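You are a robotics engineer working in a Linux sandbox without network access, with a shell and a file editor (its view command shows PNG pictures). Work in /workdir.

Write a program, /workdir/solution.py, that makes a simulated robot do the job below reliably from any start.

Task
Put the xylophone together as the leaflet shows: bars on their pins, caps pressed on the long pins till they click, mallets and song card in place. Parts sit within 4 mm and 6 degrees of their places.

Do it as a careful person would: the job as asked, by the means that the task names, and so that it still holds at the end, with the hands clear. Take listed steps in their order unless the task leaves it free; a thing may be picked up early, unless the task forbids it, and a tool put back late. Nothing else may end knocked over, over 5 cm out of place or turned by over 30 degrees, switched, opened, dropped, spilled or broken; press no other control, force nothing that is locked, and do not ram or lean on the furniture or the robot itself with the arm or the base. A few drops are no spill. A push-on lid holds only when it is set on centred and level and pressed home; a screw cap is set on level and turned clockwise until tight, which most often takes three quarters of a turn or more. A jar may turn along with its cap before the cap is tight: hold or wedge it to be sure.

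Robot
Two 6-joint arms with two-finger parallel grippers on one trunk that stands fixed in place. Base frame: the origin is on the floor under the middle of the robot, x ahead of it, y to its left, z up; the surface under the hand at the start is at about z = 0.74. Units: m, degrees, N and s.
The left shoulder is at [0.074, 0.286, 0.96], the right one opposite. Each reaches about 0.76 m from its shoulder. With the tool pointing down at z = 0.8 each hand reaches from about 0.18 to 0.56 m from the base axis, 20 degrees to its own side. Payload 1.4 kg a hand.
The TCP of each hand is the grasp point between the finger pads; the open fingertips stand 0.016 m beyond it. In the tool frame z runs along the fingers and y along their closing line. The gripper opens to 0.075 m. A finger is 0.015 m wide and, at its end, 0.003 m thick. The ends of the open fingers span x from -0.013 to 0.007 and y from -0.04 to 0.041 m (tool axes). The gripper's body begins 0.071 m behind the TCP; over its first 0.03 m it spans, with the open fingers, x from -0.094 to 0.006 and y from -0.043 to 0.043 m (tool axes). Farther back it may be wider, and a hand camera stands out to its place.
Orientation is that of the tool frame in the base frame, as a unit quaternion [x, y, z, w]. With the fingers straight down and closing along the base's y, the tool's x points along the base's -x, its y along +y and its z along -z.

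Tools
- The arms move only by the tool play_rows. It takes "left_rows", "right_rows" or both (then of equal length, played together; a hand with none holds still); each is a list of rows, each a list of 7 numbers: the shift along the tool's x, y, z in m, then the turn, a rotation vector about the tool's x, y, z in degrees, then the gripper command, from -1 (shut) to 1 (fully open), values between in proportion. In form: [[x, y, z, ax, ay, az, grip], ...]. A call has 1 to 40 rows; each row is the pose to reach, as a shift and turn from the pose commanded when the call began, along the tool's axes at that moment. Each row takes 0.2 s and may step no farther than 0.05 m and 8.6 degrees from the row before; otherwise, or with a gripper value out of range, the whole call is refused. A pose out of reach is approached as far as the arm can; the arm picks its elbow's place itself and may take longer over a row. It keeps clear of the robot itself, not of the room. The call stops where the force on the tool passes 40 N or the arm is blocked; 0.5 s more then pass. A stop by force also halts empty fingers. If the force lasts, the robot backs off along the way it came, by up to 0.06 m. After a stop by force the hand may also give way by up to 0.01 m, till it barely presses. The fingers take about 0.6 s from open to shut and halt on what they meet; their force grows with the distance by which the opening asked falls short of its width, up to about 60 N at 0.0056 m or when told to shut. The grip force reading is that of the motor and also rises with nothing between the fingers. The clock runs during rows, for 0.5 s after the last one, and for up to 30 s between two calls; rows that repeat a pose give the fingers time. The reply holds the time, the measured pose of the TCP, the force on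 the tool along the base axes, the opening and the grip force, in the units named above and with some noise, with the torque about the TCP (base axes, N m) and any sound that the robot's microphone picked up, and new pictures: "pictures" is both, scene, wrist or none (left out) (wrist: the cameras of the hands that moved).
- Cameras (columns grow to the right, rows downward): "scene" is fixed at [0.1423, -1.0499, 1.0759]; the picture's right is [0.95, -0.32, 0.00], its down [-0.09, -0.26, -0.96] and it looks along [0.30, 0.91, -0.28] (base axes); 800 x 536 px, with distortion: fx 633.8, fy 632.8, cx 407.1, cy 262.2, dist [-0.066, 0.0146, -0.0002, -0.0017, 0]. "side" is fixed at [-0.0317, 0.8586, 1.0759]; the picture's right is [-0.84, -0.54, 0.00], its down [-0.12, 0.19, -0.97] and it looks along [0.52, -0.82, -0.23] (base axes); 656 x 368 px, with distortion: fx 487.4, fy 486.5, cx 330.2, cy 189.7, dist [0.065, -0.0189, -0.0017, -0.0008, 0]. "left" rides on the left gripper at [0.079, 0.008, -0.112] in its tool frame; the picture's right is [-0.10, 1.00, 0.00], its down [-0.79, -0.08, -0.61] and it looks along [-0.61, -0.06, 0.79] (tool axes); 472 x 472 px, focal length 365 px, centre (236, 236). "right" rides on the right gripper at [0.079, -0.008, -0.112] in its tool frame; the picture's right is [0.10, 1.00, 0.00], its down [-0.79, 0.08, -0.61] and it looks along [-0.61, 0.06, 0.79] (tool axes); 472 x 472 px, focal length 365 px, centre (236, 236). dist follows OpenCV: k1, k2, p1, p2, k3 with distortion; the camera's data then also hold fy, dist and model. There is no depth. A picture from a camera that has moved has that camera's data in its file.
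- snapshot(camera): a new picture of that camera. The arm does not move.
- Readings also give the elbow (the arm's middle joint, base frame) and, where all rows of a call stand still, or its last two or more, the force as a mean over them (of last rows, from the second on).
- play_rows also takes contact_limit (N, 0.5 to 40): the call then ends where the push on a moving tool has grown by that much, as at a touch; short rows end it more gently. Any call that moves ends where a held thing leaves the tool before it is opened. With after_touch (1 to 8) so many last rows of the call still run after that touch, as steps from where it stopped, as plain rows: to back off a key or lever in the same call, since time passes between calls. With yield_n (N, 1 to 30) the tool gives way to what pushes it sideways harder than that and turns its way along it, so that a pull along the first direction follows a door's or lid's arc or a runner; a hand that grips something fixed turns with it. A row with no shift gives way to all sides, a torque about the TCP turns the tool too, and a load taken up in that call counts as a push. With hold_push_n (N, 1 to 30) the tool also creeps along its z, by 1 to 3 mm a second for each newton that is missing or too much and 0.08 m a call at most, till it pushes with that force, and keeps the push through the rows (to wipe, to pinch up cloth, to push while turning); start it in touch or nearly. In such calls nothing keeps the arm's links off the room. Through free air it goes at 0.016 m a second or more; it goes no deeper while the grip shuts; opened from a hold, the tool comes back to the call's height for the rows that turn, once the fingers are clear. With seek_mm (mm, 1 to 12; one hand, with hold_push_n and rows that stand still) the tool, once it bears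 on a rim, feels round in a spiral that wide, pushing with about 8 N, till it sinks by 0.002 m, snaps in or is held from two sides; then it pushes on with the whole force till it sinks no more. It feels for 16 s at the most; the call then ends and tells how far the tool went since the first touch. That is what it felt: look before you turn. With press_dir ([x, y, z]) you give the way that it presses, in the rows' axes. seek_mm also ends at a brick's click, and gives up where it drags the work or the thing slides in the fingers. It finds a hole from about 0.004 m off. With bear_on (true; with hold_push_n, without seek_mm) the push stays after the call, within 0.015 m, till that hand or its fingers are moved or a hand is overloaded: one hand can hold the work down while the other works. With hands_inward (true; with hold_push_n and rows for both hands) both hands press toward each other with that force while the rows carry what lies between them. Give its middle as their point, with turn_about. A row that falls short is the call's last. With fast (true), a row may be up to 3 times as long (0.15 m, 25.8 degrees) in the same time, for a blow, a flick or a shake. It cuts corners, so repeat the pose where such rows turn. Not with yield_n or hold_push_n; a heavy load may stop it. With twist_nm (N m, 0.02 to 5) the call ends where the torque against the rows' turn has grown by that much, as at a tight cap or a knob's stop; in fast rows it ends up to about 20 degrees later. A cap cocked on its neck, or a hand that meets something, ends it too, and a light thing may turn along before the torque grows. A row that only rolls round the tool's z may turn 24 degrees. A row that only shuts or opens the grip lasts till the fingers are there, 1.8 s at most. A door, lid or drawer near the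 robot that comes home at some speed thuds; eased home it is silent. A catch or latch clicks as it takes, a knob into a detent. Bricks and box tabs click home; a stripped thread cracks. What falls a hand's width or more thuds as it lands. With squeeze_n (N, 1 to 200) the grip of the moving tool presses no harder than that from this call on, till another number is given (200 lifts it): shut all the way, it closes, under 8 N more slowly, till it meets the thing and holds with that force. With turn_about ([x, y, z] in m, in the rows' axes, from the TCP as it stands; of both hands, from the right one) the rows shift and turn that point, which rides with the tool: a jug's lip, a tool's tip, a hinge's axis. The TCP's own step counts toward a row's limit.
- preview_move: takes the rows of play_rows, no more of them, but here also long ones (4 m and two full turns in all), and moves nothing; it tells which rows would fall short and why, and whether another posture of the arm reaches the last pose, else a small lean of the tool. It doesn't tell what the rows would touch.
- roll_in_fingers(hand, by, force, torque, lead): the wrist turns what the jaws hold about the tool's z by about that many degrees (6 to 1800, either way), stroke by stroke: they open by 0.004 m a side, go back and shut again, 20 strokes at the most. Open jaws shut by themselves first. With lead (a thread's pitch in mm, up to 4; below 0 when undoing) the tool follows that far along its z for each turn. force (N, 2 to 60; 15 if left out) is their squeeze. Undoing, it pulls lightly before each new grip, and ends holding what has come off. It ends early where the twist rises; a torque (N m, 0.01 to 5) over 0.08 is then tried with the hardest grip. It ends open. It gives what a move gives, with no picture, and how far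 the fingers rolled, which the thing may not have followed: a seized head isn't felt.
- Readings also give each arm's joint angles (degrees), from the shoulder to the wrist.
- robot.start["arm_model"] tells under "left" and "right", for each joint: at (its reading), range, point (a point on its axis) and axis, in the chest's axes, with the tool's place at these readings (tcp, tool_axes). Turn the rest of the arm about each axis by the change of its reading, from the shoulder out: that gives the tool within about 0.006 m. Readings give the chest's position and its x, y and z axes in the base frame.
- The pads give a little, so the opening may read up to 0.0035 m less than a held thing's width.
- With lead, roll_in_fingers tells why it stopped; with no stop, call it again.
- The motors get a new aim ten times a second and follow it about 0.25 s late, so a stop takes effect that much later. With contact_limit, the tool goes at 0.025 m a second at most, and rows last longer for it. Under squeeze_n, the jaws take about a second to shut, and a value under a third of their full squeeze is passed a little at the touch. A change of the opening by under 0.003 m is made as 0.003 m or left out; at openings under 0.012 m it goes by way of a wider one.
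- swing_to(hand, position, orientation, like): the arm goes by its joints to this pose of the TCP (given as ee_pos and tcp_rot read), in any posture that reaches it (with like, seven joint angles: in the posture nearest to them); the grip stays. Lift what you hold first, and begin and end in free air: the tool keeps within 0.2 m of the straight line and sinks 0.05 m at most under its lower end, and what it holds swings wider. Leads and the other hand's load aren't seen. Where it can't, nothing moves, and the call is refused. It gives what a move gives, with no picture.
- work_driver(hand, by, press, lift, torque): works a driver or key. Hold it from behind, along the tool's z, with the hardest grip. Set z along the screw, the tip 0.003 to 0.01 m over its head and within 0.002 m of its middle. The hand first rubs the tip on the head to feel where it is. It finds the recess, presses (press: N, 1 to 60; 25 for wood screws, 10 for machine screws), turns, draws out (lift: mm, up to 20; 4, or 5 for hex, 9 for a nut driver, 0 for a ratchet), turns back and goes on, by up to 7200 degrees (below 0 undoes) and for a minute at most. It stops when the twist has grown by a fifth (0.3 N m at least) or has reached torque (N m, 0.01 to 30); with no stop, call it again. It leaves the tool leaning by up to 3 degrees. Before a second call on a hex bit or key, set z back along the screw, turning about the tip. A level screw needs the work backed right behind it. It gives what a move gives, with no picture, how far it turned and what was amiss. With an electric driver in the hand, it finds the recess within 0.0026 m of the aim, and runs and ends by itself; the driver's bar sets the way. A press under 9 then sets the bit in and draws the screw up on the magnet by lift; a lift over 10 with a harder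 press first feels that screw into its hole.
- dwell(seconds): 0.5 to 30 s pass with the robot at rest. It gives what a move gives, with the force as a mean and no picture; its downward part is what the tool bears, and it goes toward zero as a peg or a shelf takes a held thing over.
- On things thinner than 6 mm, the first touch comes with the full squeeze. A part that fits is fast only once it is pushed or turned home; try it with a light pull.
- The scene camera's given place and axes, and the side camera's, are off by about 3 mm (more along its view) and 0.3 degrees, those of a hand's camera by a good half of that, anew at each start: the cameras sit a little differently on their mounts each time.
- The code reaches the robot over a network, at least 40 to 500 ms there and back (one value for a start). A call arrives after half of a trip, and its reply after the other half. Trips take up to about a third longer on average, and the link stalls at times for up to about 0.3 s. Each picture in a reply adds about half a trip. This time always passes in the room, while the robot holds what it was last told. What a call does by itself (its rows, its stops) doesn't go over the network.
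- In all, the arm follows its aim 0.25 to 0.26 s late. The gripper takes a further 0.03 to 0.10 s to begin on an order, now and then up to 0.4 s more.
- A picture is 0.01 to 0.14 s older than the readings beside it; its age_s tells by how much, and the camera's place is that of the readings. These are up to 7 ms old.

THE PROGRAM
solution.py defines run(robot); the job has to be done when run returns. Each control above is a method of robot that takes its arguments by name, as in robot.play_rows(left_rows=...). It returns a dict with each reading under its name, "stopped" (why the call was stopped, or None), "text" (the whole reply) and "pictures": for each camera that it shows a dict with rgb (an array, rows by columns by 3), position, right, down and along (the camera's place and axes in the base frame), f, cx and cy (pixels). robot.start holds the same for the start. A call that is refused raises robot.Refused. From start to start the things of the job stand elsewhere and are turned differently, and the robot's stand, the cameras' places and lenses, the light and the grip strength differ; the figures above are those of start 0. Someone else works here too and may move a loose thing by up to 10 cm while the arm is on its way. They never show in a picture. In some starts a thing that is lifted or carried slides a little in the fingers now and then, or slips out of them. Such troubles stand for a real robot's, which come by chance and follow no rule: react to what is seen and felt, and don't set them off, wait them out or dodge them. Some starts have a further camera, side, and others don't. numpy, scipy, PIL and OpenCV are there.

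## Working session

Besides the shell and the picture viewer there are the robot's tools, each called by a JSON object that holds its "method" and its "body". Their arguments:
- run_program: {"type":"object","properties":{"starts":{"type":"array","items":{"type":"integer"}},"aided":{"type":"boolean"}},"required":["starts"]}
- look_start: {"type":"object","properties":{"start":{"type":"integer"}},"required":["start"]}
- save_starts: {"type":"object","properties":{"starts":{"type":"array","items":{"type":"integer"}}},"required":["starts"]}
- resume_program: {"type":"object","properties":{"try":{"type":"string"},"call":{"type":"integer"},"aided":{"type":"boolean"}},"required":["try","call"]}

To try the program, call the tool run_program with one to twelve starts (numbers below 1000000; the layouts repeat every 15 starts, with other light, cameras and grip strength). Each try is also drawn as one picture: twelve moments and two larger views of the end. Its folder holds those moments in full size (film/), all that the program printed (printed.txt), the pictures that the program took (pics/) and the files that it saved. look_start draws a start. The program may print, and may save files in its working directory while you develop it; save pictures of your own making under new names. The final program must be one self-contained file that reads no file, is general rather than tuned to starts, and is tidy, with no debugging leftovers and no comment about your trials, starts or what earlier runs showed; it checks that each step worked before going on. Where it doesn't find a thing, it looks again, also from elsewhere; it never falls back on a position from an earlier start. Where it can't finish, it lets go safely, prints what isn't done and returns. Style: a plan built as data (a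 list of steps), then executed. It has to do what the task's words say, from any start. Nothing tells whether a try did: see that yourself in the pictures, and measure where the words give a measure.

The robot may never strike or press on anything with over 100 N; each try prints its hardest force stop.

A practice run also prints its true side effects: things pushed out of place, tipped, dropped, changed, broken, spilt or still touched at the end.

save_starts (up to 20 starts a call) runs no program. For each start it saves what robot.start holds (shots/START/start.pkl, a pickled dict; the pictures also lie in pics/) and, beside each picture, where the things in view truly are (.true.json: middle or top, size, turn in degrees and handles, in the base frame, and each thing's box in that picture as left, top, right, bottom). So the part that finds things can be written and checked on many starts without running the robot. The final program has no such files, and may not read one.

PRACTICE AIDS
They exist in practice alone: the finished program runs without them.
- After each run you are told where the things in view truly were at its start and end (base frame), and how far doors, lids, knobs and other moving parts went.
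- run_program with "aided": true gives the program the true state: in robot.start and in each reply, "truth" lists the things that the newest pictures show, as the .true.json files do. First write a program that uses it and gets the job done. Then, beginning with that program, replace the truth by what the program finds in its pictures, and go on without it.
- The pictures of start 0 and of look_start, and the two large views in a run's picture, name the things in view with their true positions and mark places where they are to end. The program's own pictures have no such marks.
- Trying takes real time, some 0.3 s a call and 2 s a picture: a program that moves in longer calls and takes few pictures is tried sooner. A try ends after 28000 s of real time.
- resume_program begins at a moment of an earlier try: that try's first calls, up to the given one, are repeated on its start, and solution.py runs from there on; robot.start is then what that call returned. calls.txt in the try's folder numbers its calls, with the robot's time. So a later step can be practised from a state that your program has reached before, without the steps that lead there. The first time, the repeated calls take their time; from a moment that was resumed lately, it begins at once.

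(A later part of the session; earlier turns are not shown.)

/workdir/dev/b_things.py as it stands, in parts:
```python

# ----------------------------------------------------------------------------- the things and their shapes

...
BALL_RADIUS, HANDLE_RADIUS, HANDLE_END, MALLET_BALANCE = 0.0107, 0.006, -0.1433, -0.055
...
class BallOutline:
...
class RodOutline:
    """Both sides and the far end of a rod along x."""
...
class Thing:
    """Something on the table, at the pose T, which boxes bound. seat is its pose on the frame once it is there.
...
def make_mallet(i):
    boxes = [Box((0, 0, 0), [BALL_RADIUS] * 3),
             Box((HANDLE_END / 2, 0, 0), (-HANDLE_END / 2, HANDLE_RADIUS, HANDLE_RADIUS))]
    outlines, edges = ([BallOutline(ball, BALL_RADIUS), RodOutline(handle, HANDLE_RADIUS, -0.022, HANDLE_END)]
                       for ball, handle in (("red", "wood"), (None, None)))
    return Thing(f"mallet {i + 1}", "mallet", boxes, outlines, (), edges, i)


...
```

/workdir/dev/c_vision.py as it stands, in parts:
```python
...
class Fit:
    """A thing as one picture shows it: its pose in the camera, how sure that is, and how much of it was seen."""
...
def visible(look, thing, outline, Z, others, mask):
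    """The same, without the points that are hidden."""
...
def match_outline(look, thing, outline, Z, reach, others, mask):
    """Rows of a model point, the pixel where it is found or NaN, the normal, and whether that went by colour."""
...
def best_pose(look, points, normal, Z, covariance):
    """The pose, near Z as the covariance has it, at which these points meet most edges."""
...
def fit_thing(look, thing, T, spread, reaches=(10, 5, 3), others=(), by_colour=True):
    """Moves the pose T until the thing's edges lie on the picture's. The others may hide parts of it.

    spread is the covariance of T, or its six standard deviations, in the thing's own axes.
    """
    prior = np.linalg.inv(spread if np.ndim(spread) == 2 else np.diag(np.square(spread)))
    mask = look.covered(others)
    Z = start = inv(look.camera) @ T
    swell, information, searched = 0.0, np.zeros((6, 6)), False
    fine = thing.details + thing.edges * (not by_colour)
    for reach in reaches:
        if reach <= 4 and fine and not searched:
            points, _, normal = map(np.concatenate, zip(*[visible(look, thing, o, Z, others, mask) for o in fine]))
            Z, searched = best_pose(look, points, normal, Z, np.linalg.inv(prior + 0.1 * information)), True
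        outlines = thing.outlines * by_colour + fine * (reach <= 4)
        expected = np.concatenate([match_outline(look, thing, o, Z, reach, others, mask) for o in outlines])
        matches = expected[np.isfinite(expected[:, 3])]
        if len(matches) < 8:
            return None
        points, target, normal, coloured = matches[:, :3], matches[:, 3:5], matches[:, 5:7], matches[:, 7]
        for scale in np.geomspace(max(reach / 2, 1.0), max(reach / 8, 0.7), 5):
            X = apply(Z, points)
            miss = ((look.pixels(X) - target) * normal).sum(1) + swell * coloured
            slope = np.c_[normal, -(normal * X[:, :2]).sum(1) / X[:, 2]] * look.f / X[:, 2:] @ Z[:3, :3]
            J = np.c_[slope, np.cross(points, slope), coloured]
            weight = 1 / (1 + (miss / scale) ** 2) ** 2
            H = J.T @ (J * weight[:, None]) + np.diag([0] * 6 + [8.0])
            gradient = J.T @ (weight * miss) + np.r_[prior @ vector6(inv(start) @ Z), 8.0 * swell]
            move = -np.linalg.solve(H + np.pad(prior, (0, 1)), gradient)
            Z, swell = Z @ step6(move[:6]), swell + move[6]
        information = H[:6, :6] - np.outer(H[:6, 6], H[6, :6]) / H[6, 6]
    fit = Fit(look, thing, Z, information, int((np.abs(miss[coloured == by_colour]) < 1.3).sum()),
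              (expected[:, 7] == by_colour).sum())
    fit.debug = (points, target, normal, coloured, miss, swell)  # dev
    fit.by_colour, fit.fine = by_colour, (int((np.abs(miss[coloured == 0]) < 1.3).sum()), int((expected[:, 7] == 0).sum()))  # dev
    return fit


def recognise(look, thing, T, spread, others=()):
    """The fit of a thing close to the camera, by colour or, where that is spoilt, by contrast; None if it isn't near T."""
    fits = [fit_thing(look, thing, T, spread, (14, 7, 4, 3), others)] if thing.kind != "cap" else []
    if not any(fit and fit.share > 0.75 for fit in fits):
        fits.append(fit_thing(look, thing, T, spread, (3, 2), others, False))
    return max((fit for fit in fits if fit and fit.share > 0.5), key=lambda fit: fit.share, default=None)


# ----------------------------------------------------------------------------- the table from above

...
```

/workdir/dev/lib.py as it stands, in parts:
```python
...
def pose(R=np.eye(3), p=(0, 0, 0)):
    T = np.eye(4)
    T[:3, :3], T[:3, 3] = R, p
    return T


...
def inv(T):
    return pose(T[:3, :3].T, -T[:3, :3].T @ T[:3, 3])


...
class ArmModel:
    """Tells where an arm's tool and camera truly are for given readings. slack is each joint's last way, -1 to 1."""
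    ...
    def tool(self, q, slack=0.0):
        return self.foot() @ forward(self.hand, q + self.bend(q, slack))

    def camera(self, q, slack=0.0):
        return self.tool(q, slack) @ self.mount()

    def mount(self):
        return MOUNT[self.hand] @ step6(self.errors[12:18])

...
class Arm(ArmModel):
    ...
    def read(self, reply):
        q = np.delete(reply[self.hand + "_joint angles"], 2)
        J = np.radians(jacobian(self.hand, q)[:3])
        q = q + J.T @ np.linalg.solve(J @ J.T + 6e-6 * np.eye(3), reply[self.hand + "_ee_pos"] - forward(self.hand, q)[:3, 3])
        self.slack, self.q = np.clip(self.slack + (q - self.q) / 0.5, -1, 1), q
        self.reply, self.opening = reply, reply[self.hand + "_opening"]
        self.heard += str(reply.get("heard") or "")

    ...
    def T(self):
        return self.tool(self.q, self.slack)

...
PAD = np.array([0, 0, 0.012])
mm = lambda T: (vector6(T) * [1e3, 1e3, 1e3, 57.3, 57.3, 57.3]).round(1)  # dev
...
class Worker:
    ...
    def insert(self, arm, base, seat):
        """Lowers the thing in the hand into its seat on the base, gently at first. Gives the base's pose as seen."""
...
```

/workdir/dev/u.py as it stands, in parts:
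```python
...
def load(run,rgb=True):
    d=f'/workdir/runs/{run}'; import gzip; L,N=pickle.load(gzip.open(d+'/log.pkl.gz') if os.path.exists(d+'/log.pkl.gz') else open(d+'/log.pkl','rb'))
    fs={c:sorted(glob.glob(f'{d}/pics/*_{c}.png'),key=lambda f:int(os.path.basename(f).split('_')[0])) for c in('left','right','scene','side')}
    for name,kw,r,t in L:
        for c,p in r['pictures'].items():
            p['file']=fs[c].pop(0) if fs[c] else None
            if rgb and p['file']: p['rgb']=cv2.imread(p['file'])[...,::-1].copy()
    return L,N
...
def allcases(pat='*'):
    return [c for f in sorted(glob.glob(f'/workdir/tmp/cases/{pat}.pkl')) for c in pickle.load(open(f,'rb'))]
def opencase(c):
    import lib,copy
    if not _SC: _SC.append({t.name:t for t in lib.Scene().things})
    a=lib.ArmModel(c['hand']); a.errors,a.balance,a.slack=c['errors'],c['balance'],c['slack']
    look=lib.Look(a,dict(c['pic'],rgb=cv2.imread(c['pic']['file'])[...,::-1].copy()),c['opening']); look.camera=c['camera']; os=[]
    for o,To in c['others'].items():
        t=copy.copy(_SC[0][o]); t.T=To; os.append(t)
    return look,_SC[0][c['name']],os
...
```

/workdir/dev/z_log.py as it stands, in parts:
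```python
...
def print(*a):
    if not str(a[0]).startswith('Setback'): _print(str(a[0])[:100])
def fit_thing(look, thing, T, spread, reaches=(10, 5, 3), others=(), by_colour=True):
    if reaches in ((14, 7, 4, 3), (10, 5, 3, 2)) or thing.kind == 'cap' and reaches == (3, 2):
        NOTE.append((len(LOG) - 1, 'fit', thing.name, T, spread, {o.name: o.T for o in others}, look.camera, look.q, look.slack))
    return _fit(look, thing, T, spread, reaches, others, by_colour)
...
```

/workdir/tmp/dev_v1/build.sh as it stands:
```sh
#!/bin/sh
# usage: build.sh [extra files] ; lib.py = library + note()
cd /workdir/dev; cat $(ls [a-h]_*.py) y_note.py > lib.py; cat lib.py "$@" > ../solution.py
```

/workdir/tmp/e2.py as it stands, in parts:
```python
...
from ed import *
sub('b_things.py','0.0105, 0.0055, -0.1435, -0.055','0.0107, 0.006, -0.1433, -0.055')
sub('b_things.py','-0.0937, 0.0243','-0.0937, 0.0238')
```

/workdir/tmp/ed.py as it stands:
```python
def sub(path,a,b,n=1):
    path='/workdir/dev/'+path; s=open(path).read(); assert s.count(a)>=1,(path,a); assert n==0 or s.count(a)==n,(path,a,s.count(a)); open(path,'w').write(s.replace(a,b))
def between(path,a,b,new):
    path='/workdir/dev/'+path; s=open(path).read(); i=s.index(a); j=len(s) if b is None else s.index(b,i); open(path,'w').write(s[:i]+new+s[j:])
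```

```bash
cd /workdir; cat dev/u.py; cat tmp/ed.py; cat tmp/h1.py; cat tmp/fake.py | head -80
```

```text
import sys; sys.path.insert(0,'/workdir/dev')
import pickle, json, glob, cv2, numpy as np
np.set_printoptions(precision=4,suppress=True,linewidth=170)
def start(s): return pickle.load(open(f'/workdir/shots/{s}/start.pkl','rb'))
def truth(s):
    T={}
    for f in glob.glob(f'/workdir/shots/{s}/pics/*.true.json'):
        for t in json.load(open(f))['things']: T[(t['name'],tuple(t['centre']))]=t
    return list(T.values())
def zoom(im,k): return cv2.resize(im,None,fx=k,fy=k,interpolation=cv2.INTER_CUBIC if k>1 else cv2.INTER_AREA)
def sheet(ims,n,path='/workdir/tmp/a.png',rgb=True):
    H=max(i.shape[0] for i in ims);W=max(i.shape[1] for i in ims); m=(len(ims)+n-1)//n
    o=np.zeros((m*H,n*W,3),np.uint8)
    for j,i in enumerate(ims):
        if i.ndim==2: i=np.dstack([i]*3)
        o[j//n*H:j//n*H+i.shape[0], j%n*W:j%n*W+i.shape[1]]=i
    cv2.imwrite(path,o[...,::-1] if rgb else o)

import os
def load(run,rgb=True):
    d=f'/workdir/runs/{run}'; import gzip; L,N=pickle.load(gzip.open(d+'/log.pkl.gz') if os.path.exists(d+'/log.pkl.gz') else open(d+'/log.pkl','rb'))
    fs={c:sorted(glob.glob(f'{d}/pics/*_{c}.png'),key=lambda f:int(os.path.basename(f).split('_')[0])) for c in('left','right','scene','side')}
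    for name,kw,r,t in L:
        for c,p in r['pictures'].items():
            p['file']=fs[c].pop(0) if fs[c] else None
            if rgb and p['file']: p['rgb']=cv2.imread(p['file'])[...,::-1].copy()
    return L,N
RUN=lambda s: f'{5 if s<12 else 6:03d}_start{s}'
def survey(s,run=None):
    import lib
    L,N=load(run or RUN(s)); arms={h:lib.ArmModel(h) for h in lib.SIDE}; looks=[]; prev={}
    for n,k,r,t in L:
        for h,a in arms.items():
            q=np.delete(r[h+'_joint angles'],2)
            a.slack=np.clip(a.slack+(q-prev.get(h,q))/.5,-1,1); prev[h]=q
            if n!='start' and h in r['pictures']: looks.append(lib.Look(a,r['pictures'][h],r[h+'_opening']))
    return arms,looks
def topdraw(sc,looks,k=2,extra=()):
    import lib
    tot=np.zeros(lib.GRID_SHAPE+(3,)); W=np.full(lib.GRID_SHAPE,1e-3)
    for l in looks:
        r,rgb,w=lib.from_above(l,.008); w=w**3/1e3; tot[r]+=rgb*w[...,None]; W[r]+=w
    o=zoom(np.clip(tot/W[...,None],0,255).astype(np.uint8),k)
    for t in sc.known():
        for b in t.boxes[:1 if t.name=='leaflet' else 99]:
            p=((lib.apply(t.T,b.corners)[:,:2]-lib.GRID_ORIGIN)/lib.CELL+.5)*k-.5
            cv2.polylines(o,[cv2.convexHull(np.round(p*16).astype(np.int32))],True,(0,0,0) if t.kind!='cap' else (255,0,0),1,cv2.LINE_AA,4)
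    return np.ascontiguousarray(o.transpose(1,0,2)[::-1,::-1])
def tru(s):
    import lib
    T={}; 
    for t in truth(s):
        c=t['centre']; n=t['name']
        if 'bar' in n: T[lib.COLOURS[round((.15-t['size'][1])/.007)]+' bar']=lib.flat(c[0],c[1],t['yaw']+90)
        elif 'frame' in n: T['frame']=lib.flat(c[0],c[1],t['yaw'])
        else: T.setdefault(n,[]).append(t)
    return T
def show(fits,k=1,im=None):
    import lib
    look=fits[0].look; o=zoom(np.clip(look.rgb,0,255).astype(np.uint8),k) if im is None else im
    for f in fits:
        P,tg,n,e,miss,sw=f.debug; uv=look.pixels(lib.apply(f.in_camera,P))
        for p,t,m,ee in zip(uv,tg,miss,e):
            c=lambda p:tuple(np.round(((p+.5)*k-.5)*16).astype(int).tolist())
            cv2.circle(o,c(t),14,(0,255,0) if abs(m)<1.3 else (255,0,255),-1,cv2.LINE_AA,4)
            cv2.circle(o,c(p),8,(0,0,255),-1,cv2.LINE_AA,4)
    return o
class Dummy:
    def __init__(s,st=0): s.start=start(st)
def world(s):
    import lib
    E,P,G=pickle.load(open(f'/workdir/tmp/sc{s}.pkl','rb')); sc=lib.Scene(); rb=Dummy(s); arms=[lib.Arm(rb,h) for h in lib.SIDE]
    for a in arms: a.errors,a.balance=E[a.hand]
    for t in sc.things: t.T=P[t.name]; t.lost=t.T is None
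    return sc,arms
def pics(run):
    L,N=load(run); return {i:(c,p) for i,(n,k,r,t) in enumerate(L) for c,p in r['pictures'].items() if n!='start'},L,N
def crop(im,c,h,k,label=None):
    im=cv2.copyMakeBorder(im,300,300,300,300,0); x,y=int(round(c[0]))+300,int(round(c[1]))+300
    o=zoom(im[y-h:y+h,x-h:x+h],k).copy()
    if label is not None: cv2.putText(o,str(label),(4,16),0,.55,(255,255,0),1,cv2.LINE_AA)
    return o
def restore(run,call=None):
    import lib
    fs=sorted(glob.glob(f'/workdir/runs/{run}/state_*.pkl'),key=lambda f:int(f.split('_')[-1][:-4]))
    f=[f for f in fs if call is None or int(f.split('_')[-1][:-4])<=call][-1]
    w=lib.Worker(Dummy(0)); lib.load_state(w,pickle.load(open(f,'rb'))); return w
def looks_of(run,w):
    import lib
    L,N=load(run); out={}
    for i,(n,k,r,t) in enumerate(L):
        for a in w.arms:
            if a.hand+'_ee_pos' in r: a.read(r)
            if n!='start' and a.hand in r['pictures']: out[i]=lib.Look(a,r['pictures'][a.hand],a.opening)
    return out,L,N
def line(o,look,Z,pts,k,col=(0,255,255),closed=False,off=(0,0)):
    import lib
    uv=(look.pixels(lib.apply(Z,pts))-off+.5)*k-.5
    cv2.polylines(o,[np.round(uv*16).astype(np.int32)],closed,col,1,cv2.LINE_AA,4)
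def snaps(run):
    d=f'/workdir/runs/{run}'; calls=[int(l.split()[0]) for l in open(d+'/calls.txt') if 'snapshot' in l]
    fs=sorted([f for f in glob.glob(d+'/pics/*.png') if not os.path.basename(f).startswith('000')],key=lambda f:int(os.path.basename(f).split('_')[0]))
    out={}
    for c,f in zip(calls,fs):
        p=json.load(open(f[:-3]+'json')); p['rgb']=cv2.imread(f)[...,::-1].copy(); out[c]=(f.split('_')[-1][:-4],p)
    return out
def label(im,t):
    im=np.ascontiguousarray(np.clip(im,0,255).astype(np.uint8)); cv2.putText(im,str(t),(4,16),0,.55,(255,0,255),2,cv2.LINE_AA); return im
def overlay(look,thing,T,k,o=None,col=(0,255,255)):
    import lib
    o=zoom(np.clip(look.rgb,0,255).astype(np.uint8),k) if o is None else o
    for ol in thing.outlines+thing.details:
        _,uv,_=lib.project_outline(look,ol,lib.inv(look.camera)@T)
        for p in uv: cv2.circle(o,tuple(np.round(((p+.5)*k-.5)*16).astype(int).tolist()),10,col,-1,cv2.LINE_AA,4)
    return o
def cases(run,w=None):
    """the recorded fit inputs of a run, as (call, look, thing, T, spread, others)"""
    import lib,copy
    w=w or restore(run); looks,L,N=looks_of(run,w); by={t.name:t for t in w.scene.things}; out=[]
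    for n in N:
        if n[1]=='fit':
            call,_,name,T,spread,others,cam,q,slack=n
            ks=[k for k in looks if k<=call and np.abs(looks[k].q-q).max()<1e-6]
            if not ks: continue
            look=looks[ks[-1]]; look.camera=cam; look.slack=slack; look.call=ks[-1]; os=[]
            for o,To in others.items():
                c=copy.copy(by[o]); c.T=To; os.append(c)
            out.append((call,look,by[name],T,spread,os))
    return out
_SC=[]
def allcases(pat='*'):
    return [c for f in sorted(glob.glob(f'/workdir/tmp/cases/{pat}.pkl')) for c in pickle.load(open(f,'rb'))]
def opencase(c):
    import lib,copy
    if not _SC: _SC.append({t.name:t for t in lib.Scene().things})
    a=lib.ArmModel(c['hand']); a.errors,a.balance,a.slack=c['errors'],c['balance'],c['slack']
    look=lib.Look(a,dict(c['pic'],rgb=cv2.imread(c['pic']['file'])[...,::-1].copy()),c['opening']); look.camera=c['camera']; os=[]
    for o,To in c['others'].items():
        t=copy.copy(_SC[0][o]); t.T=To; os.append(t)
    return look,_SC[0][c['name']],os
def plan_view(w,extra=(),k=900):
    """drawing of what the worker believes, x up, y left"""
    import lib
    o=np.full((int(.75*k),int(1.45*k),3),235,np.uint8); px=lambda P:np.round(np.c_[(.8-P[:,1])*k,(.88-P[:,0])*k]).astype(np.int32)
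    col=dict(zip(lib.COLOURS,[(220,0,0),(255,140,0),(220,200,0),(0,170,0),(0,170,170),(0,80,255),(140,60,200),(255,120,170)]))
    for t in w.scene.known():
        for b in t.boxes: cv2.polylines(o,[cv2.convexHull(px(lib.apply(t.T,b.corners)))],True,col.get(t.name.split()[0],(0,0,0)) if not t.lost else (150,150,150),1)
    for t,T in extra:
        for b in t.boxes: cv2.polylines(o,[cv2.convexHull(px(lib.apply(T,b.corners)))],True,(255,0,255),1)
    for p in lib.PAN_AXIS.values():
        for r in(.55,.65): cv2.circle(o,tuple(px(p[None])[0].tolist()),int(r*k),(200,200,200),1)
    return o
def sub(path,a,b,n=1):
    path='/workdir/dev/'+path; s=open(path).read(); assert s.count(a)>=1,(path,a); assert n==0 or s.count(a)==n,(path,a,s.count(a)); open(path,'w').write(s.replace(a,b))
def between(path,a,b,new):
    path='/workdir/dev/'+path; s=open(path).read(); i=s.index(a); j=len(s) if b is None else s.index(b,i); open(path,'w').write(s[:i]+new+s[j:])
import re,glob,numpy as np
for d in sorted(glob.glob('runs/012_*')):
    prev=None
    for l in open(d+'/notes.txt'):
        w=l.split()
        if len(w)<2: continue
        if w[1]=='GRASP': prev=None; missed=False
        if w[1]=='MISS': missed=True
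        if w[1]=='SLID': prev=np.zeros(6)
        if w[1]=='held' and w[3]=='bar':
            v=[np.array(x.split(),float) for x in re.findall(r'\[(.*?)\]',l)]
            if len(v)<2: print(d[-2:],l.strip()[:150]); continue
            if prev is not None and (np.abs(v[1]-prev)>[1.5,1,2,2,2.5,1.5]).any(): print(d[-2:],'M' if missed else ' ',prev,'->',l.strip()[:150])
            prev=v[1]
"""kinematic smoke test of the skills, with stubbed vision and random troubles"""
import sys,time,os; sys.path.insert(0,'/workdir/dev')
from u import *; import lib; from lib import *
os.chdir('/tmp')
s=int(sys.argv[1]); P=float(sys.argv[2]); rng=np.random.default_rng(s)
class Fake:
    class Refused(Exception): pass
    def __init__(f):
        f.start=start(0); f.q={h:np.delete(f.start[h+'_joint angles'],2) for h in SIDE}; f.aim=dict(f.q); f.op={h:.075 for h in SIDE}; f.heard=None; f.w=None; f.n=0; f.has={h:0 for h in SIDE}
    def reply(f,stopped=None):
        r={'stopped':stopped,'text':'','heard':f.heard,'clock':f.n}; f.heard=None; f.n+=1; lib.LOG.append(0)
        for h in SIDE: r[h+'_joint angles']=np.insert(f.q[h],2,0); r[h+'_ee_pos']=forward(h,f.q[h])[:3,3]; r[h+'_opening']=f.op[h]
        return r
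    def go(f,h,a):
        assert np.isfinite(a).all(); f.aim[h]=a; fr=FRICTION+0.1*SHOULDER*np.abs(gravity_torque(h,a)); f.q[h]=np.clip(f.q[h],a+DROOP-fr,a+DROOP+fr)
    def swing_to(f,hand,position,orientation,like): f.go(hand,np.delete(like,2)); return f.reply()
    def play_rows(f,left_rows=None,right_rows=None,**kw):
        h='left' if left_rows else 'right'; rows=np.array(left_rows or right_rows); T0=forward(h,f.aim[h])
        d=np.diff(np.r_[np.zeros((1,7)),rows],axis=0); assert norm(d[:,:3]).max()<.05 and len(rows)<=40 and np.abs(rows[:,6]).max()<=1
        for r in rows: f.go(h,inverse(h,T0@step6(np.r_[r[:3],np.radians(r[3:6])])))
        if 'squeeze_n' in kw: f.has[h]=WIDTH[f.w.move.thing.kind]*(rng.random()>P*3)
        if rows[-1,6]>-1: f.has[h]=0
        stop=None
        if f.has[h] and 'squeeze_n' not in kw and rng.random()<P: f.has[h]=0; stop='slipped'
        f.op[h]=max(f.has[h],.0375*(rows[-1,6]+1)); return f.reply(stop)
F=Fake()
class L:
    def __init__(l,arm): l.camera=arm.camera(arm.q,arm.slack); l.arm=arm
Arm.look=lambda a:L(a)
af=Arm.aim_for
def aim_for(a,q,way=0.0,force=(0,0,0),torque=(0,0,0)):
    if force[2]<-15 and sys._getframe(1).f_code.co_name!='can_press' and rng.random()>.3: F.heard='snap'
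    return af(a,q,way,force if sys._getframe(1).f_code.co_name=='can_press' else (0,0,0))
Arm.aim_for=aim_for
class Ft:
    def __init__(f,T,sh=.9): f.T,f.share,f.seen,f.by_colour,f.fine=T,sh,50,True,(1,1)
lib.recognise=lambda look,t,T,sp,o=():None if rng.random()<P*2 else Ft(T)
lib.fit_thing=lambda look,t,T,*a:None if rng.random()<P/3 else Ft(T)
sc0,arms0=world(s); TR={t.name:t.T for t in sc0.things}
def locate(sc,t,looks,tops=None):
    T=t.T
    if T is None or t.kind not in('frame','fixture') and (footprint(t)&footprint(sc.frame,.02)).any() or t.kind=='card': T=TR[t.name]
    if t.kind=='mallet': T=sc.rested(t,T)
    sc.place(t,T); t.lost=False; t.score=[]; return True
Scene.locate=locate
def sketch(sc,arms,looks):
    for a,b in zip(arms,arms0): a.errors=b.errors
    for t in sc.things: t.T=TR[t.name]; t.lost=False
Scene.sketch=sketch; Scene.calibrate_finely=lambda *a:None
W=Worker.__init__
def init(w,r): W(w,r); F.w=w
Worker.__init__=init
lib.save_state=lambda *a:None
t0=time.time(); open('notes.txt','w'); lib.run(F); print(s,F.n,round(time.time()-t0))
```

```bash
cd /workdir; cp -r dev dev_v012; cat > tmp/e1.py <<'EOF'
import sys; sys.path.insert(0,'/workdir/tmp')
from ed import *
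between('c_vision.py','    swell, information, searched = 0.0','        points, target, normal, coloured = matches','''    swell, information, searched = 0.0, np.zeros((6, 6)), False
    outlines = (thing.outlines if by_colour else thing.edges) + thing.details
    fine = [outline for outline in outlines if not outline.material]
    for reach in reaches:
        if reach <= 4 and fine and not searched:
            points, _, normal = map(np.concatenate, zip(*[visible(look, thing, o, Z, others, mask) for o in fine]))
            Z, searched = best_pose(look, points, normal, Z, np.linalg.inv(prior + 0.1 * information)), True
        expected = np.concatenate([np.zeros((0, 8))] + [match_outline(look, thing, o, Z, reach, others, mask)
                                                        for o in outlines if o.material or reach <= 4])
        matches = expected[np.isfinite(expected[:, 3])]
        if len(matches) < 8:
            continue
''')
between('c_vision.py','    fit = Fit(look, thing, Z, information, int(','    fit.debug','''    if len(matches) < 8:
        return None
    fit = Fit(look, thing, Z, information, int((np.abs(miss) < 1.3).sum()), len(expected))
''')
between('c_vision.py','def recognise','# ------------------','''def recognise(look, thing, T, spread, others=()):
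    """The better fit, by colour or by contrast, of a thing close to the camera; None if it isn't near T."""
    fits = [fit_thing(look, thing, T, spread, (14, 7, 3, 2), others, False)]
    if thing.kind != "cap":
        fits.append(fit_thing(look, thing, T, spread, (14, 7, 4, 3), others))
    return max((fit for fit in fits if fit and fit.share > 0.5), key=lambda fit: fit.share, default=None)


''')
between('b_things.py','    outlines, edges = ([BallOutline','    return Thing(f"mallet','''    outlines, edges = ([BallOutline("red", BALL_RADIUS), RodOutline(handle, HANDLE_RADIUS, -0.022, HANDLE_END)]
                       for handle in ("wood", None))
''')
sub('z_log.py',"thing.kind == 'cap' and reaches == (3, 2)","thing.kind == 'cap' and reaches == (14, 7, 3, 2)")
EOF
python tmp/e1.py; cd dev; ./build.sh z_log.py; cd ..; cat tmp/mk.py | head -50; ls tmp/cases | head -30
```

```text
# collects the recorded fit cases of runs into tmp/cases/<run>.pkl (without pictures)
import sys; sys.path.insert(0,'/workdir/dev')
from u import *; import lib
os.makedirs('/workdir/tmp/cases',exist_ok=True)
for run in sys.argv[1:]:
    w=restore(run); looks,L,N=looks_of(run,w); out=[]; pend=[]; state={}
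    for n in N:
        if n[1]=='fit': pend.append(n)
        elif n[1]=='GRASP': state={'first':True,'missed':False}
        elif n[1]=='MISS': state['missed']=True
        elif n[1]=='SLID': state['slid']=True
        elif n[1] in('sight','held','base','SEATED') and pend:
            call,_,name,T,spread,others,cam,q,slack=pend[0]
            ks=[k for k in looks if k<=call and np.abs(looks[k].q-q).max()<1e-6]
            l=looks[ks[-1]]; h=l.arm.hand
            out.append(dict(run=run,call=ks[-1],what=n[1],name=name,T=T,spread=spread,spread2=pend[-1][4],others=others,camera=cam,q=q,slack=slack,hand=h,
                            pic={k:v for k,v in L[ks[-1]][2]['pictures'][h].items() if k!='rgb'},opening=L[ks[-1]-1][2].get(h+'_opening'),errors=l.arm.errors,balance=l.arm.balance,**state))
            if n[1]=='held': state['first']=False
            pend=[]
    pickle.dump(out,open(f'/workdir/tmp/cases/{run}.pkl','wb')); print(run,len(out))
012_start45.pkl
012_start46.pkl
012_start47.pkl
012_start48.pkl
012_start49.pkl
012_start50.pkl
012_start51.pkl
012_start52.pkl
012_start53.pkl
012_start54.pkl
012_start55.pkl
012_start56.pkl
```

```bash
cd /workdir; cat > tmp/rg.py <<'EOF'
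# runs all regression cases; stores fits
import os; os.environ['OMP_NUM_THREADS']=os.environ['OPENBLAS_NUM_THREADS']='1'
import sys,time; sys.path.insert(0,'/workdir/dev')
from u import *; import lib; from lib import *
cv2.setNumThreads(1)
from multiprocessing import Pool
def one(c):
    look,t,os=opencase(c); r={k:c.get(k) for k in('run','call','what','name','first','missed','slid','T')}; r['tool']=look.camera@inv(look.arm.mount())
    P=lambda f:f and (f.share,f.seen,f.T,f.fine)
    if c['what']=='base': r['f']=[P(fit_thing(look,t,c['T'],c['spread'],(10,5,3,2),os))]
    else:
        r['f']=[P(fit_thing(look,t,c['T'],sp,re,os,col)) if not(col and t.kind=='cap') else None
                for sp in([c['spread'],c['spread2']] if c['what']=='held' else [c['spread']]) for col,re in((True,(14,7,4,3)),(False,(14,7,3,2)))]
    return r
if __name__=='__main__':
    C=[c for c in allcases() if eval(sys.argv[2] if len(sys.argv)>2 else 'True')]; t0=time.time()
    with Pool(2) as p: R=p.map(one,C,20)
    pickle.dump(R,open(f'/workdir/tmp/{sys.argv[1]}.pkl','wb')); print(len(R),time.time()-t0)
EOF
python tmp/rg.py rg1
```

```text
2974 117.13975620269775
```

```bash
cd /workdir; cat > tmp/rg_a.py <<'EOF'
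import sys; sys.path.insert(0,'/workdir/dev')
from u import *; import lib; from lib import *
R=pickle.load(open(f'/workdir/tmp/{sys.argv[1]}.pkl','rb'))
kind=lambda n:'bar' if 'bar' in n else 'card' if n=='song card' else n.split()[0] if n!='card stand' else 'stand'
best=lambda fs:max((f for f in fs if f),key=lambda f:f[0],default=None)
for what in('sight','held','base','SEATED'):
    for k in('bar','cap','mallet','card','frame','stand'):
        rs=[r for r in R if r['what']==what and kind(r['name'])==k]
        if not rs: continue
        sh=np.array([(best(r['f'][:2]) or [0])[0] for r in rs])
        col=np.mean([bool(r['f'][0]) and best(r['f'][:2]) is r['f'][0] for r in rs])
        print(what,k,len(rs),'share pct',np.percentile(sh,[0,1,5,25,50,95]).round(2),'colour',round(col,2),end=' ')
        if what=='held':
            d=np.array([(best(r['f'][2:]) or [0])[0] for r in rs])-sh; print('slid-firm',np.percentile(d,[50,90,97,99,100]).round(2),end='')
        print()
for r in R:
    f=best(r['f'][:2])
    if not f or f[0]<.55: print(r['run'][-2:],r['call'],r['what'],r['name'],[f and round(f[0],2) for f in r['f']],r['slid'],end=' | ')
EOF
python tmp/rg_a.py rg1 | cut -c1-3000
```

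```text
sight bar 146 share pct [0.22 0.29 0.93 0.97 0.98 1.  ] colour 0.99 
sight cap 126 share pct [0.   0.   0.37 0.69 0.77 0.88] colour 0.0 
sight mallet 42 share pct [0.   0.13 0.33 0.9  0.92 1.  ] colour 0.86 
sight card 18 share pct [0.13 0.14 0.17 0.24 0.76 0.99] colour 0.56 
sight frame 12 share pct [0.72 0.72 0.73 0.78 0.8  0.85] colour 1.0 
held bar 546 share pct [0.23 0.7  0.76 0.86 0.91 0.98] colour 0.79 slid-firm [0.   0.04 0.06 0.1  0.2 ]
held cap 477 share pct [0.4  0.56 0.6  0.71 0.77 0.87] colour 0.0 slid-firm [0.   0.07 0.12 0.15 0.19]
held mallet 190 share pct [0.   0.28 0.35 0.46 0.75 1.  ] colour 0.19 slid-firm [0.03 0.31 0.41 0.51 0.62]
held card 70 share pct [0.26 0.33 0.44 0.64 0.82 0.93] colour 0.17 slid-firm [0.01 0.1  0.19 0.21 0.23]
base frame 1141 share pct [0.23 0.68 0.73 0.79 0.83 0.91] colour 1.0 
base stand 4 share pct [0.68 0.68 0.7  0.75 0.83 0.88] colour 1.0 
SEATED bar 103 share pct [0.82 0.82 0.84 0.87 0.91 0.97] colour 0.76 
SEATED mallet 66 share pct [0.48 0.52 0.55 0.7  0.77 0.92] colour 0.0 
SEATED card 33 share pct [0.4  0.42 0.48 0.6  0.66 0.92] colour 0.12 
45 353 held mallet 2 [None, 0.42, None, 0.5] None | 45 855 held mallet 2 [None, 0.43, None, 0.62] True | 45 861 held mallet 2 [None, 0.38, None, 0.74] True | 45 864 held mallet 2 [None, 0.48, None, 0.61] True | 45 870 held mallet 2 [None, 0.34, None, 0.69] True | 45 873 held mallet 2 [None, 0.36, None, 0.73] True | 45 875 held mallet 2 [None, 0.45, None, 0.7] True | 45 882 held mallet 2 [None, 0.55, None, 0.72] True | 46 210 sight mallet 1 [0.33, 0.16] None | 46 667 held mallet 1 [0.27, 0.5, 0.45, 0.83] True | 46 673 held mallet 1 [0.27, 0.5, 0.45, 0.86] True | 47 498 sight cap 3 [None, None] None | 47 736 held mallet 1 [None, 0.5, None, 0.59] True | 49 174 sight yellow bar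 [0.38, 0.36] None | 49 683 held mallet 1 [None, 0.41, None, 0.87] True | 49 685 held mallet 1 [None, 0.44, None, 0.83] True | 49 767 held mallet 2 [None, 0.42, None, 0.52] True | 49 769 held mallet 2 [None, 0.42, None, 0.5] True | 49 771 held mallet 2 [None, 0.42, None, 0.67] True | 49 775 held mallet 2 [None, 0.54, None, 0.63] True | 49 781 held mallet 2 [None, 0.42, None, 0.73] True | 49 783 held mallet 2 [None, 0.5, None, 0.64] True | 49 789 held mallet 2 [None, 0.38, None, 0.76] True | 49 795 held mallet 2 [None, 0.48, None, 0.8] True | 49 798 held mallet 2 [None, 0.35, None, 0.6] True | 49 803 held mallet 2 [None, 0.42, None, 0.69] True | 49 807 held mallet 2 [None, 0.38, None, 0.65] True | 49 816 held mallet 2 [None, 0.54, None, 0.72] True | 49 820 held mallet 2 [None, 0.54, None, 0.72] True | 49 823 held mallet 2 [None, 0.42, None, 0.6] True | 49 828 held mallet 2 [None, 0.35, None, 0.85] True | 49 836 held mallet 2 [None, 0.46, None, 0.6] True | 49 838 held mallet 2 [None, 0.44, None, 0.58] True | 49 844 held mallet 2 [None, 0.46, None, 0.68] True | 49 871 held mallet 2 [None, 0.32, None, 0.64] True | 49 874 held mallet 2 [None, 0.32, None, 0.59] True | 49 880 held mallet 2 [None, 0.39, None, 0.5] True | 49 886 held mallet 2 [None, 0.29, None, 0.59] True | 49 891 held mallet 2 [None, 0.44, None, 0.59] True | 49 893 held mallet 2 [None, 0.38, None, 0.63] True | 49 899 held mallet 2 [None, 0.39, None, 0.61] True | 49 905 held mallet 2 [None, 0.36, None, 0.56] True | 49 911 held mallet 2 [None, 0.46, None, 0.58] True | 49 917 held mallet 2 [None, 0.35, None, 0.54] True | 49 921 held mallet 2 [None, 0.43, None, 0.64] True | 49 924 held mallet 2 [None, 0.38, None, 0.58] True | 49 927 held mallet 2 [None, 0.46, None, 0.62] True | 49 933 held mallet 2 [None, 0.44, None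, 0.63] True | 49 937 held mallet 2 [None, 0.44, None, 0.62] True | 49 943 held mallet 2 [None, 0.52, None, 0.59] True | 49 947 held mallet 2 [None, 0.37, None, 0.62] True | 49 952 held mallet 2 [None, 0.35, None, 0.57] True | 49 958 held mallet 2 [None, 0.46, None, 0.65] True | 49 961 held mallet 2 [None, 0.39, None, 0.58] True | 49 963 held mallet 2 [None, 0.38, None, 0.46] True | 50 89 sight cap 7 [None, None] None | 50 734 SEATED mallet 1 [0.2, 0.54] None | 51 792 sight cap 2 [None, 0.54] None | 51 912 sight
```

```bash
cd /workdir; python - <<'EOF'
s=open('tmp/rg.py').read()
s=s.replace("    C=[c for c in allcases() if","""    A=allcases()
    for c in A:
        if c['what']=='held':
            a=ArmModel(c['hand']); a.errors=c['errors']; tool=c['camera']@inv(a.mount())
            if c['first']: H,s1,s2=inv(tool)@c['T'],c['spread'],c['spread2']
            c['T'],c['spread'],c['spread2']=tool@H,s1,s2
    C=[c for c in A if""")
open('tmp/rg.py','w').write(s)
EOF
python tmp/rg.py rg1; python tmp/rg_a.py rg1 | cut -c1-3500 | tail -n 10
```

```text
2974 90.88799214363098
held bar 546 share pct [0.23 0.5  0.75 0.86 0.91 0.98] colour 0.77 slid-firm [0.   0.04 0.08 0.28 0.4 ]
held cap 477 share pct [0.4  0.53 0.58 0.7  0.76 0.87] colour 0.0 slid-firm [0.01 0.09 0.14 0.18 0.28]
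held mallet 190 share pct [0.   0.37 0.52 0.65 0.81 1.  ] colour 0.19 slid-firm [0.   0.11 0.19 0.29 0.32]
held card 70 share pct [0.36 0.41 0.48 0.75 0.84 0.94] colour 0.17 slid-firm [0.   0.07 0.15 0.2  0.23]
base frame 1141 share pct [0.23 0.68 0.73 0.79 0.83 0.91] colour 1.0 
base stand 4 share pct [0.68 0.68 0.7  0.75 0.83 0.88] colour 1.0 
SEATED bar 103 share pct [0.82 0.82 0.84 0.87 0.91 0.97] colour 0.76 
SEATED mallet 66 share pct [0.48 0.52 0.55 0.7  0.77 0.92] colour 0.0 
SEATED card 33 share pct [0.4  0.42 0.48 0.6  0.66 0.92] colour 0.12 
45 353 held mallet 2 [None, 0.42, None, 0.5] None | 45 873 held mallet 2 [None, 0.48, None, 0.79] True | 46 210 sight mallet 1 [0.33, 0.16] None | 47 498 sight cap 3 [None, None] None | 49 174 sight yellow bar [0.38, 0.36] None | 49 696 held mallet 1 [None, 0.52, None, 0.75] True | 49 767 held mallet 2 [None, 0.55, None, 0.67] True | 49 769 held mallet 2 [None, 0.52, None, 0.8] True | 49 775 held mallet 2 [None, 0.48, None, 0.62] True | 49 798 held mallet 2 [None, 0.52, None, 0.77] True | 49 880 held mallet 2 [None, 0.5, None, 0.53] True | 49 958 held mallet 2 [None, 0.52, None, 0.5] True | 49 963 held mallet 2 [None, 0.55, None, 0.58] True | 50 89 sight cap 7 [None, None] None | 50 734 SEATED mallet 1 [0.2, 0.54] None | 51 792 sight cap 2 [None, 0.54] None | 51 912 sight cap 4 [None, 0.51] None | 51 923 held cap 4 [None, 0.42, None, 0.59] None | 51 930 sight cap 4 [None, 0.48] None | 51 942 sight cap 4 [None, 0.31] None | 51 953 sight cap 4 [None, 0.38] None | 51 1013 sight cap 4 [None, 0.48] None | 51 1024 sight cap 4 [None, None] None | 51 1035 sight cap 4 [None, 0.35] None | 51 1095 sight cap 4 [None, 0.37] None | 51 1104 sight cap 4 [None, 0.35] None | 51 1114 sight cap 4 [None, 0.38] None | 52 96 held cap 2 [None, 0.48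, None, 0.59] None | 52 753 held cap 7 [None, 0.52, None, 0.72] True | 52 755 held cap 7 [None, 0.54, None, 0.7] True | 52 1004 held cap 6 [None, 0.53, None, 0.66] None | 52 1181 SEATED song card [0.27, 0.49] True | 52 1235 SEATED song card [0.23, 0.4] True | 53 162 sight mallet 2 [None, 0.32] None | 53 172 sight mallet 2 [None, 0.35] None | 53 181 held mallet 2 [None, 0.45, None, None] None | 53 185 held mallet 2 [None, None, None, 0.33] None | 53 609 held pink bar [0.51, 0.4, 0.69, 0.82] True | 53 627 held pink bar [0.51, 0.4, 0.51, 0.85] True | 53 633 held pink bar [0.55, 0.39, 0.76, 0.78] True | 53 641 held pink bar [0.46, 0.39, 0.83, 0.73] True | 53 645 held pink bar [0.46, 0.38, 0.56, 0.64] True | 53 649 held pink bar [0.46, 0.49, 0.84, 0.57] True | 53 651 held pink bar [0.39, 0.44, 0.83, 0.55] True | 53 996 base frame [0.51] True | 54 492 sight blue bar [0.23, 0.22] None | 54 955 SEATED mallet 2 [None, 0.54] None | 54 990 SEATED song card [0.28, 0.47] None | 54 1006 held song card [None, 0.5, None, 0.53] None | 54 1022 held song card [None, 0.42, None, 0.45] None | 54 1048 held song card [None, 0.47, None, 0.6] None | 54 1110 held song card [None, 0.52, None, 0.57] None | 54 1115 held song card [None, 0.36, 0.5, 0.55] None | 54 1121 held song card [None, 0.46, 0.49, 0.47] None | 54 1126 base frame [0.23] True | 54 1354 sight song card [0.05, 0.18] None | 54 1419 sight song card [0.05, 0.24] None | 54 1484 sight song card [0.09, 0.18] None | 54 1543 sight song card [0.21, 0.18] None | 54 1608 sight song card [0.07, 0.13] None | 54 1673 sight song card [0.04, 0.24] None | 55 176 sight red bar [0.41, 0.29] None | 55 184 held red bar [0.23, 0.2, 0.43, 0.33] None | 55 187 held red bar [0.46, 0.24, 0.46, 0.28] None | 55 194 sight red bar [0.22, 0.14] None | 55 843 held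 cap 4 [None, 0.4, None, 0.52] None | 55 900 sight mallet 1 [None, None] None | 55 946 SEATED mallet 1 [None, 0.48] None | 55 963 held mallet 2 [None, 0.34, None, 0.32] None | 55 974 held mallet 2 [None, 0.38, None, 0.39] None | 56 714 held cap 2 [None, 0.5, None, 0.75] True | 56 793 held mallet 2 [None, 0.48, None, 0.64] None | 
```

```bash
cd /workdir; cat > tmp/rg_b.py <<'EOF'
import sys; sys.path.insert(0,'/workdir/dev')
from u import *; import lib; from lib import *
R=pickle.load(open(f'/workdir/tmp/{sys.argv[1]}.pkl','rb'))
best=lambda fs:max((f for f in fs if f),key=lambda f:f[0],default=None)
P=pose(p=PAD); n=0
for r in R:
    if r['what']=='held' and sys.argv[2] in r['name']:
        n=0 if r['first'] else n+1
        if n not in(0,2): continue
        H=inv(r['tool'])@r['T']; o=lambda f:f and f"{f[0]:.2f} {mm(inv(P)@inv(r['tool'])@f[2]@inv(H)@P)}"
        ax=inv(H)[:3,3]
        print(r['run'][-2:],r['call'],n,int(H[0,0]>0),round(ax[0]*1e3),o(best(r['f'][:2])),o(best(r['f'][2:])))
EOF
python tmp/rg_b.py rg1 mallet | tr -s ' ' | head -70
```

```text
45 112 0 1 -63 1.00 [-0.1 -0.2 -0.2 0. 0.5 0.1] 1.00 [-0. -0.2 0.2 0. 1. 0.1]
45 353 0 1 -22 0.42 [ 0.1 0.5 -0.4 0.1 0.2 0.1] 0.50 [-0.5 0.6 0.3 0.3 0.1 0.3]
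45 813 0 1 -63 1.00 [ 0.9 -0.7 -0.4 0. 0.7 -0.1] 1.00 [ 1.2 -0.6 -0.1 0. 1.5 -0.1]
45 819 2 1 -63 0.94 [ 0.6 -0.6 -0.1 0. -0. 0.1] 0.94 [ 0.6 -0.7 -0.4 0. -0.2 0.2]
45 849 0 0 -64 0.96 [-0.9 -1. -0.8 -0. -0.7 0.1] 0.96 [-0.7 -1.1 -1.2 -0. -0.7 0.1]
45 855 2 0 -64 0.67 [-0.1 -0.7 -0.1 -0. 0.1 -0.1] 0.71 [-0. -0.6 -0.2 -0. 1.2 -0.2]
46 659 0 1 -65 1.00 [-0.2 0.2 -0.3 -0. 0.7 -0.1] 1.00 [-0. 0.2 -0.9 -0. 0.9 -0.2]
46 665 2 1 -65 0.77 [-0.3 0.2 0.3 -0. 0.4 -0. ] 0.90 [-0.5 0.2 0.6 -0. 0.3 0.1]
46 693 0 0 -70 0.97 [-2.2 0.6 -2.1 -0.1 2.3 -0.3] 0.97 [-1.6 0.6 -3.3 -0.3 2.4 -0.4]
46 699 2 0 -70 0.71 [-1.5 0.5 -1.2 -0.1 0.8 -0.2] 0.59 [ 0.2 0.5 0.3 -0.2 6.1 -0.3]
47 705 0 1 -64 0.94 [-2.2 0.6 -0.5 -0. 0.6 -0.1] 1.00 [-2.2 0.6 -0.4 -0.1 0.7 -0.2]
47 710 2 1 -64 0.75 [-2.6 0.5 -0. -0. -0.3 -0.2] 0.76 [-3.1 0.3 -1.9 -0. -2.6 0. ]
47 733 0 0 -103 0.90 [-1.6 -0.8 -0.4 -0.2 0.3 -0.5] 0.90 [-1.6 -0.7 -0.2 -0.3 0.3 -0.6]
47 738 2 0 -103 0.72 [ 0.4 -0.8 -0.1 -0.1 -0.7 -0.4] 0.76 [ 1. -0.8 -1.1 -0.2 -0.1 -0.4]
47 767 0 1 -64 0.94 [-0.6 0.8 0.3 -0. -0.4 -0.1] 0.91 [-0.9 1. -0.6 -0.1 -1.5 -0.3]
47 772 2 1 -64 0.94 [-0.5 0.9 -0. -0. -0.3 -0.1] 0.91 [-0.7 1. -1.3 -0.1 -1.6 -0.2]
48 145 0 1 -46 1.00 [ 0.5 0.2 -1.1 -0.1 0.8 -0.3] 1.00 [ 0.2 0.1 -2.5 -0.1 -0.3 -0.2]
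49 278 0 0 -36 0.97 [ 1.8 0.6 0.8 -0.2 0.1 -0.6] 0.97 [ 2.7 0.5 0.1 -0.3 -0.2 -0.5]
49 645 0 1 -63 1.00 [-0.6 -1.1 -1. 0. 1.6 0.5] 1.00 [-0.3 -1.2 -0.7 0.1 2.7 0.6]
49 650 2 1 -63 1.00 [-1. -1.3 -0.9 0. 0.8 0.5] 0.94 [-1.2 -1.2 -2.9 0.1 -0.9 0.4]
49 680 0 1 -77 0.96 [-1.4 -0.8 -0.2 -0. 0.5 -0.1] 0.78 [-0.8 -0.7 -1.2 0. 1.2 -0. ]
49 685 2 1 -77 0.67 [ 0. -0.7 0.1 -0. -0. -0.1] 0.85 [-1.5 -0.9 1.4 0. 1.5 0.1]
49 717 0 1 -66 0.84 [-0.8 -0.5 -0.4 -0. -0.1 0.4] 0.93 [-0.9 -0.4 -2.6 -0. -2.5 0.3]
49 722 2 1 -66 0.87 [-1. -0.4 -0.1 -0. 0.1 0.2] 0.90 [-0.9 -0.4 -0.2 -0. 0.2 0.2]
49 750 0 0 -66 0.93 [-0.6 1.2 -0.4 -0. -0.6 -0.3] 0.93 [-0.5 1.2 -0.6 -0. -0.6 -0.3]
49 755 2 0 -66 0.77 [-0.8 1.2 -0.6 -0. -0.4 -0.2] 0.80 [-0.8 1.2 -0.6 -0. -0.5 -0.2]
49 866 0 0 -51 0.94 [-0.3 1. -0.4 0. -0.1 0.1] 0.94 [-0.3 1.1 -0.5 0. -0.1 0. ]
49 871 2 0 -51 0.61 [-0.5 1. -0.5 0. 0.1 -0. ] 0.61 [-0.7 1. -0.3 0. 0.1 0. ]
49 985 0 0 -81 0.96 [-1.1 -1. -0.6 -0. -0.3 -0.3] 0.96 [-1. -0.9 -0.7 -0. -0.3 -0.3]
49 990 2 0 -81 0.89 [-1. -1. -0.6 0. -0.2 -0.1] 0.85 [-3.7 -1. -0.4 0. 0.8 -0.1]
50 659 0 1 -50 1.00 [-1. -0. -1. -0. 1.2 -0.1] 1.00 [-0.7 0.1 -0.6 -0. 2.4 -0.2]
50 664 2 1 -50 0.97 [-1.7 0.1 -0.2 -0. 0.2 -0.1] 0.95 [-1.7 0.2 -0.2 -0.1 0. -0.1]
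50 697 0 1 -27 1.00 [-1.1 0.6 -1.3 -0.1 0.8 -0.4] 1.00 [-0.6 0.6 -2.7 -0.3 0.7 -0.4]
50 714 0 0 -65 0.93 [-0.6 -1. -0.8 0. 0.1 0.1] 0.93 [-0.4 -1.1 -1.4 0. 0.2 0.1]
50 720 2 0 -65 0.79 [-0.6 -0.9 -0.8 -0. 0.1 -0. ] 0.57 [-0.2 -1. -0.8 0. 0.6 0.1]
52 697 0 1 -62 0.97 [ 0.1 -2. -0. 0. 0.2 0.3] 0.97 [ 0.2 -1.9 0.6 -0. 0.7 0.3]
52 1060 0 1 -63 1.00 [-1. -3.2 -0.2 -0. 0.8 0.1] 1.00 [-0.5 -3.2 1. -0.2 2.3 0. ]
52 1065 2 1 -63 0.91 [-1.4 -3.2 0.2 -0. 0.2 0.1] 0.89 [-1.4 -3.2 0.9 -0.2 0.6 0.1]
52 1092 0 0 -69 0.97 [ 0.3 -1.3 0.2 -0. -0.3 -0.2] 0.97 [ 1. -1.3 0. -0.1 -0.6 -0.2]
52 1098 2 0 -69 0.81 [-0. -1.1 0.2 -0.1 -0.3 -0.3] 0.72 [ 0.9 -0.8 2.5 -0.2 1.9 -0.5]
53 181 0 1 -26 0.45 [-2.3 -2.2 -0.8 -0.3 2.5 -0.3] None
53 439 0 1 -62 1.00 [-1. 0.8 -0.5 -0. 0.6 -0.2] 1.00 [-1.1 0.6 -2. -0. -0.5 -0. ]
53 993 0 1 -64 1.00 [-2. 0.8 -0.9 -0. 1.1 -0.3] 0.97 [-2. 0.9 -1.1 -0.1 1.6 -0.4]
53 998 2 1 -64 0.80 [-2.4 0.8 0.2 -0. -0.1 -0.1] 0.79 [-2.9 0.8 0.3 0. -1. 0. ]
53 1033 0 1 -82 1.00 [-0.3 -2.1 -0.6 -0. 0. -0.2] 1.00 [ 0.4 -2.1 -1. -0.1 -0.3 -0.1]
53 1039 2 1 -82 0.87 [-0.4 -2.1 -0.3 -0. -0.4 -0.2] 0.87 [-0.3 -2. -1.1 -0.1 -1.3 -0.3]
54 171 0 0 -137 0.82 [-0.8 -0.2 -0.2 -0.2 -0.3 -0.3] 0.88 [-1.6 -0.4 -0.2 -0.3 0. -0.4]
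54 482 0 1 -30 1.00 [-0.2 -0.5 -1. -0. 0.7 -0.3] 1.00 [ 0.4 -0.5 -1.7 -0. 1.9 -0.5]
54 896 0 1 -63 1.00 [ 0.7 1.2 -0.5 -0.1 0.6 -0.6] 1.00 [ 1. 1.2 -0.5 -0.2 1.5 -0.7]
54 902 2 1 -63 0.88 [ 0.3 1.2 -0.2 -0.1 -0.3 -0.4] 0.88 [-0.1 1. -2.4 -0.1 -3. -0.1]
54 926 0 1 -63 0.94 [ 1.1 2.4 0.3 -0. 1.1 -0. ] 0.97 [ 1.4 2.4 0. -0.1 1.2 -0. ]
54 931 2 1 -63 0.78 [ 1. 2.3 1. -0. 0.6 -0.1] 0.78 [ 1. 2.3 1.2 -0.1 0.6 -0.1]
55 920 0 1 -51 0.91 [ 0.2 2.4 -0.7 -0. 0.6 0.2] 0.91 [ 0.4 2.4 -1.7 -0.1 0.3 0.2]
55 925 2 1 -51 0.79 [-0. 2.3 0.1 -0. -0.4 0.3] 0.88 [-0.1 2.2 -0.7 -0.1 -1.8 0.4]
55 963 0 0 -72 0.34 [ 0.1 -3.8 0.1 0.1 0. 0. ] 0.32 [ 0.5 -3.8 1.5 0.5 0. -0.1]
55 994 0 0 -84 0.93 [ 1.7 2.3 -1.4 -0.1 -0.6 -0.7] 0.93 [ 2.1 2.3 -2.8 -0.3 -0.1 -0.8]
56 256 0 1 -100 1.00 [ 0.2 0.8 0.1 -0.1 -0.1 -0.5] 1.00 [ 0.3 0.9 0.2 -0.1 -0.3 -0.5]
56 790 0 0 -83 0.93 [-0.3 -0.2 0. 0.1 -0. 0.3] 0.93 [-0.3 -0.2 -0.1 0.1 0. 0.3]
56 795 2 0 -83 0.59 [-0.1 -0.3 -0.2 0.1 -0.1 0.3] 0.68 [-0.1 -0.2 -0.3 0.1 -0.1 0.2]
56 867 0 1 -78 0.93 [-1.7 1.3 0.1 -0. 0.2 -0.1] 0.89 [-2.3 1.2 0. -0. -0.6 -0. ]
56 872 2 1 -78 0.70 [ 0.2 1.5 0.7 -0. -0.6 0.1] 0.75 [ 1. 1.7 2. 0.1 -7.3 0.8]
```

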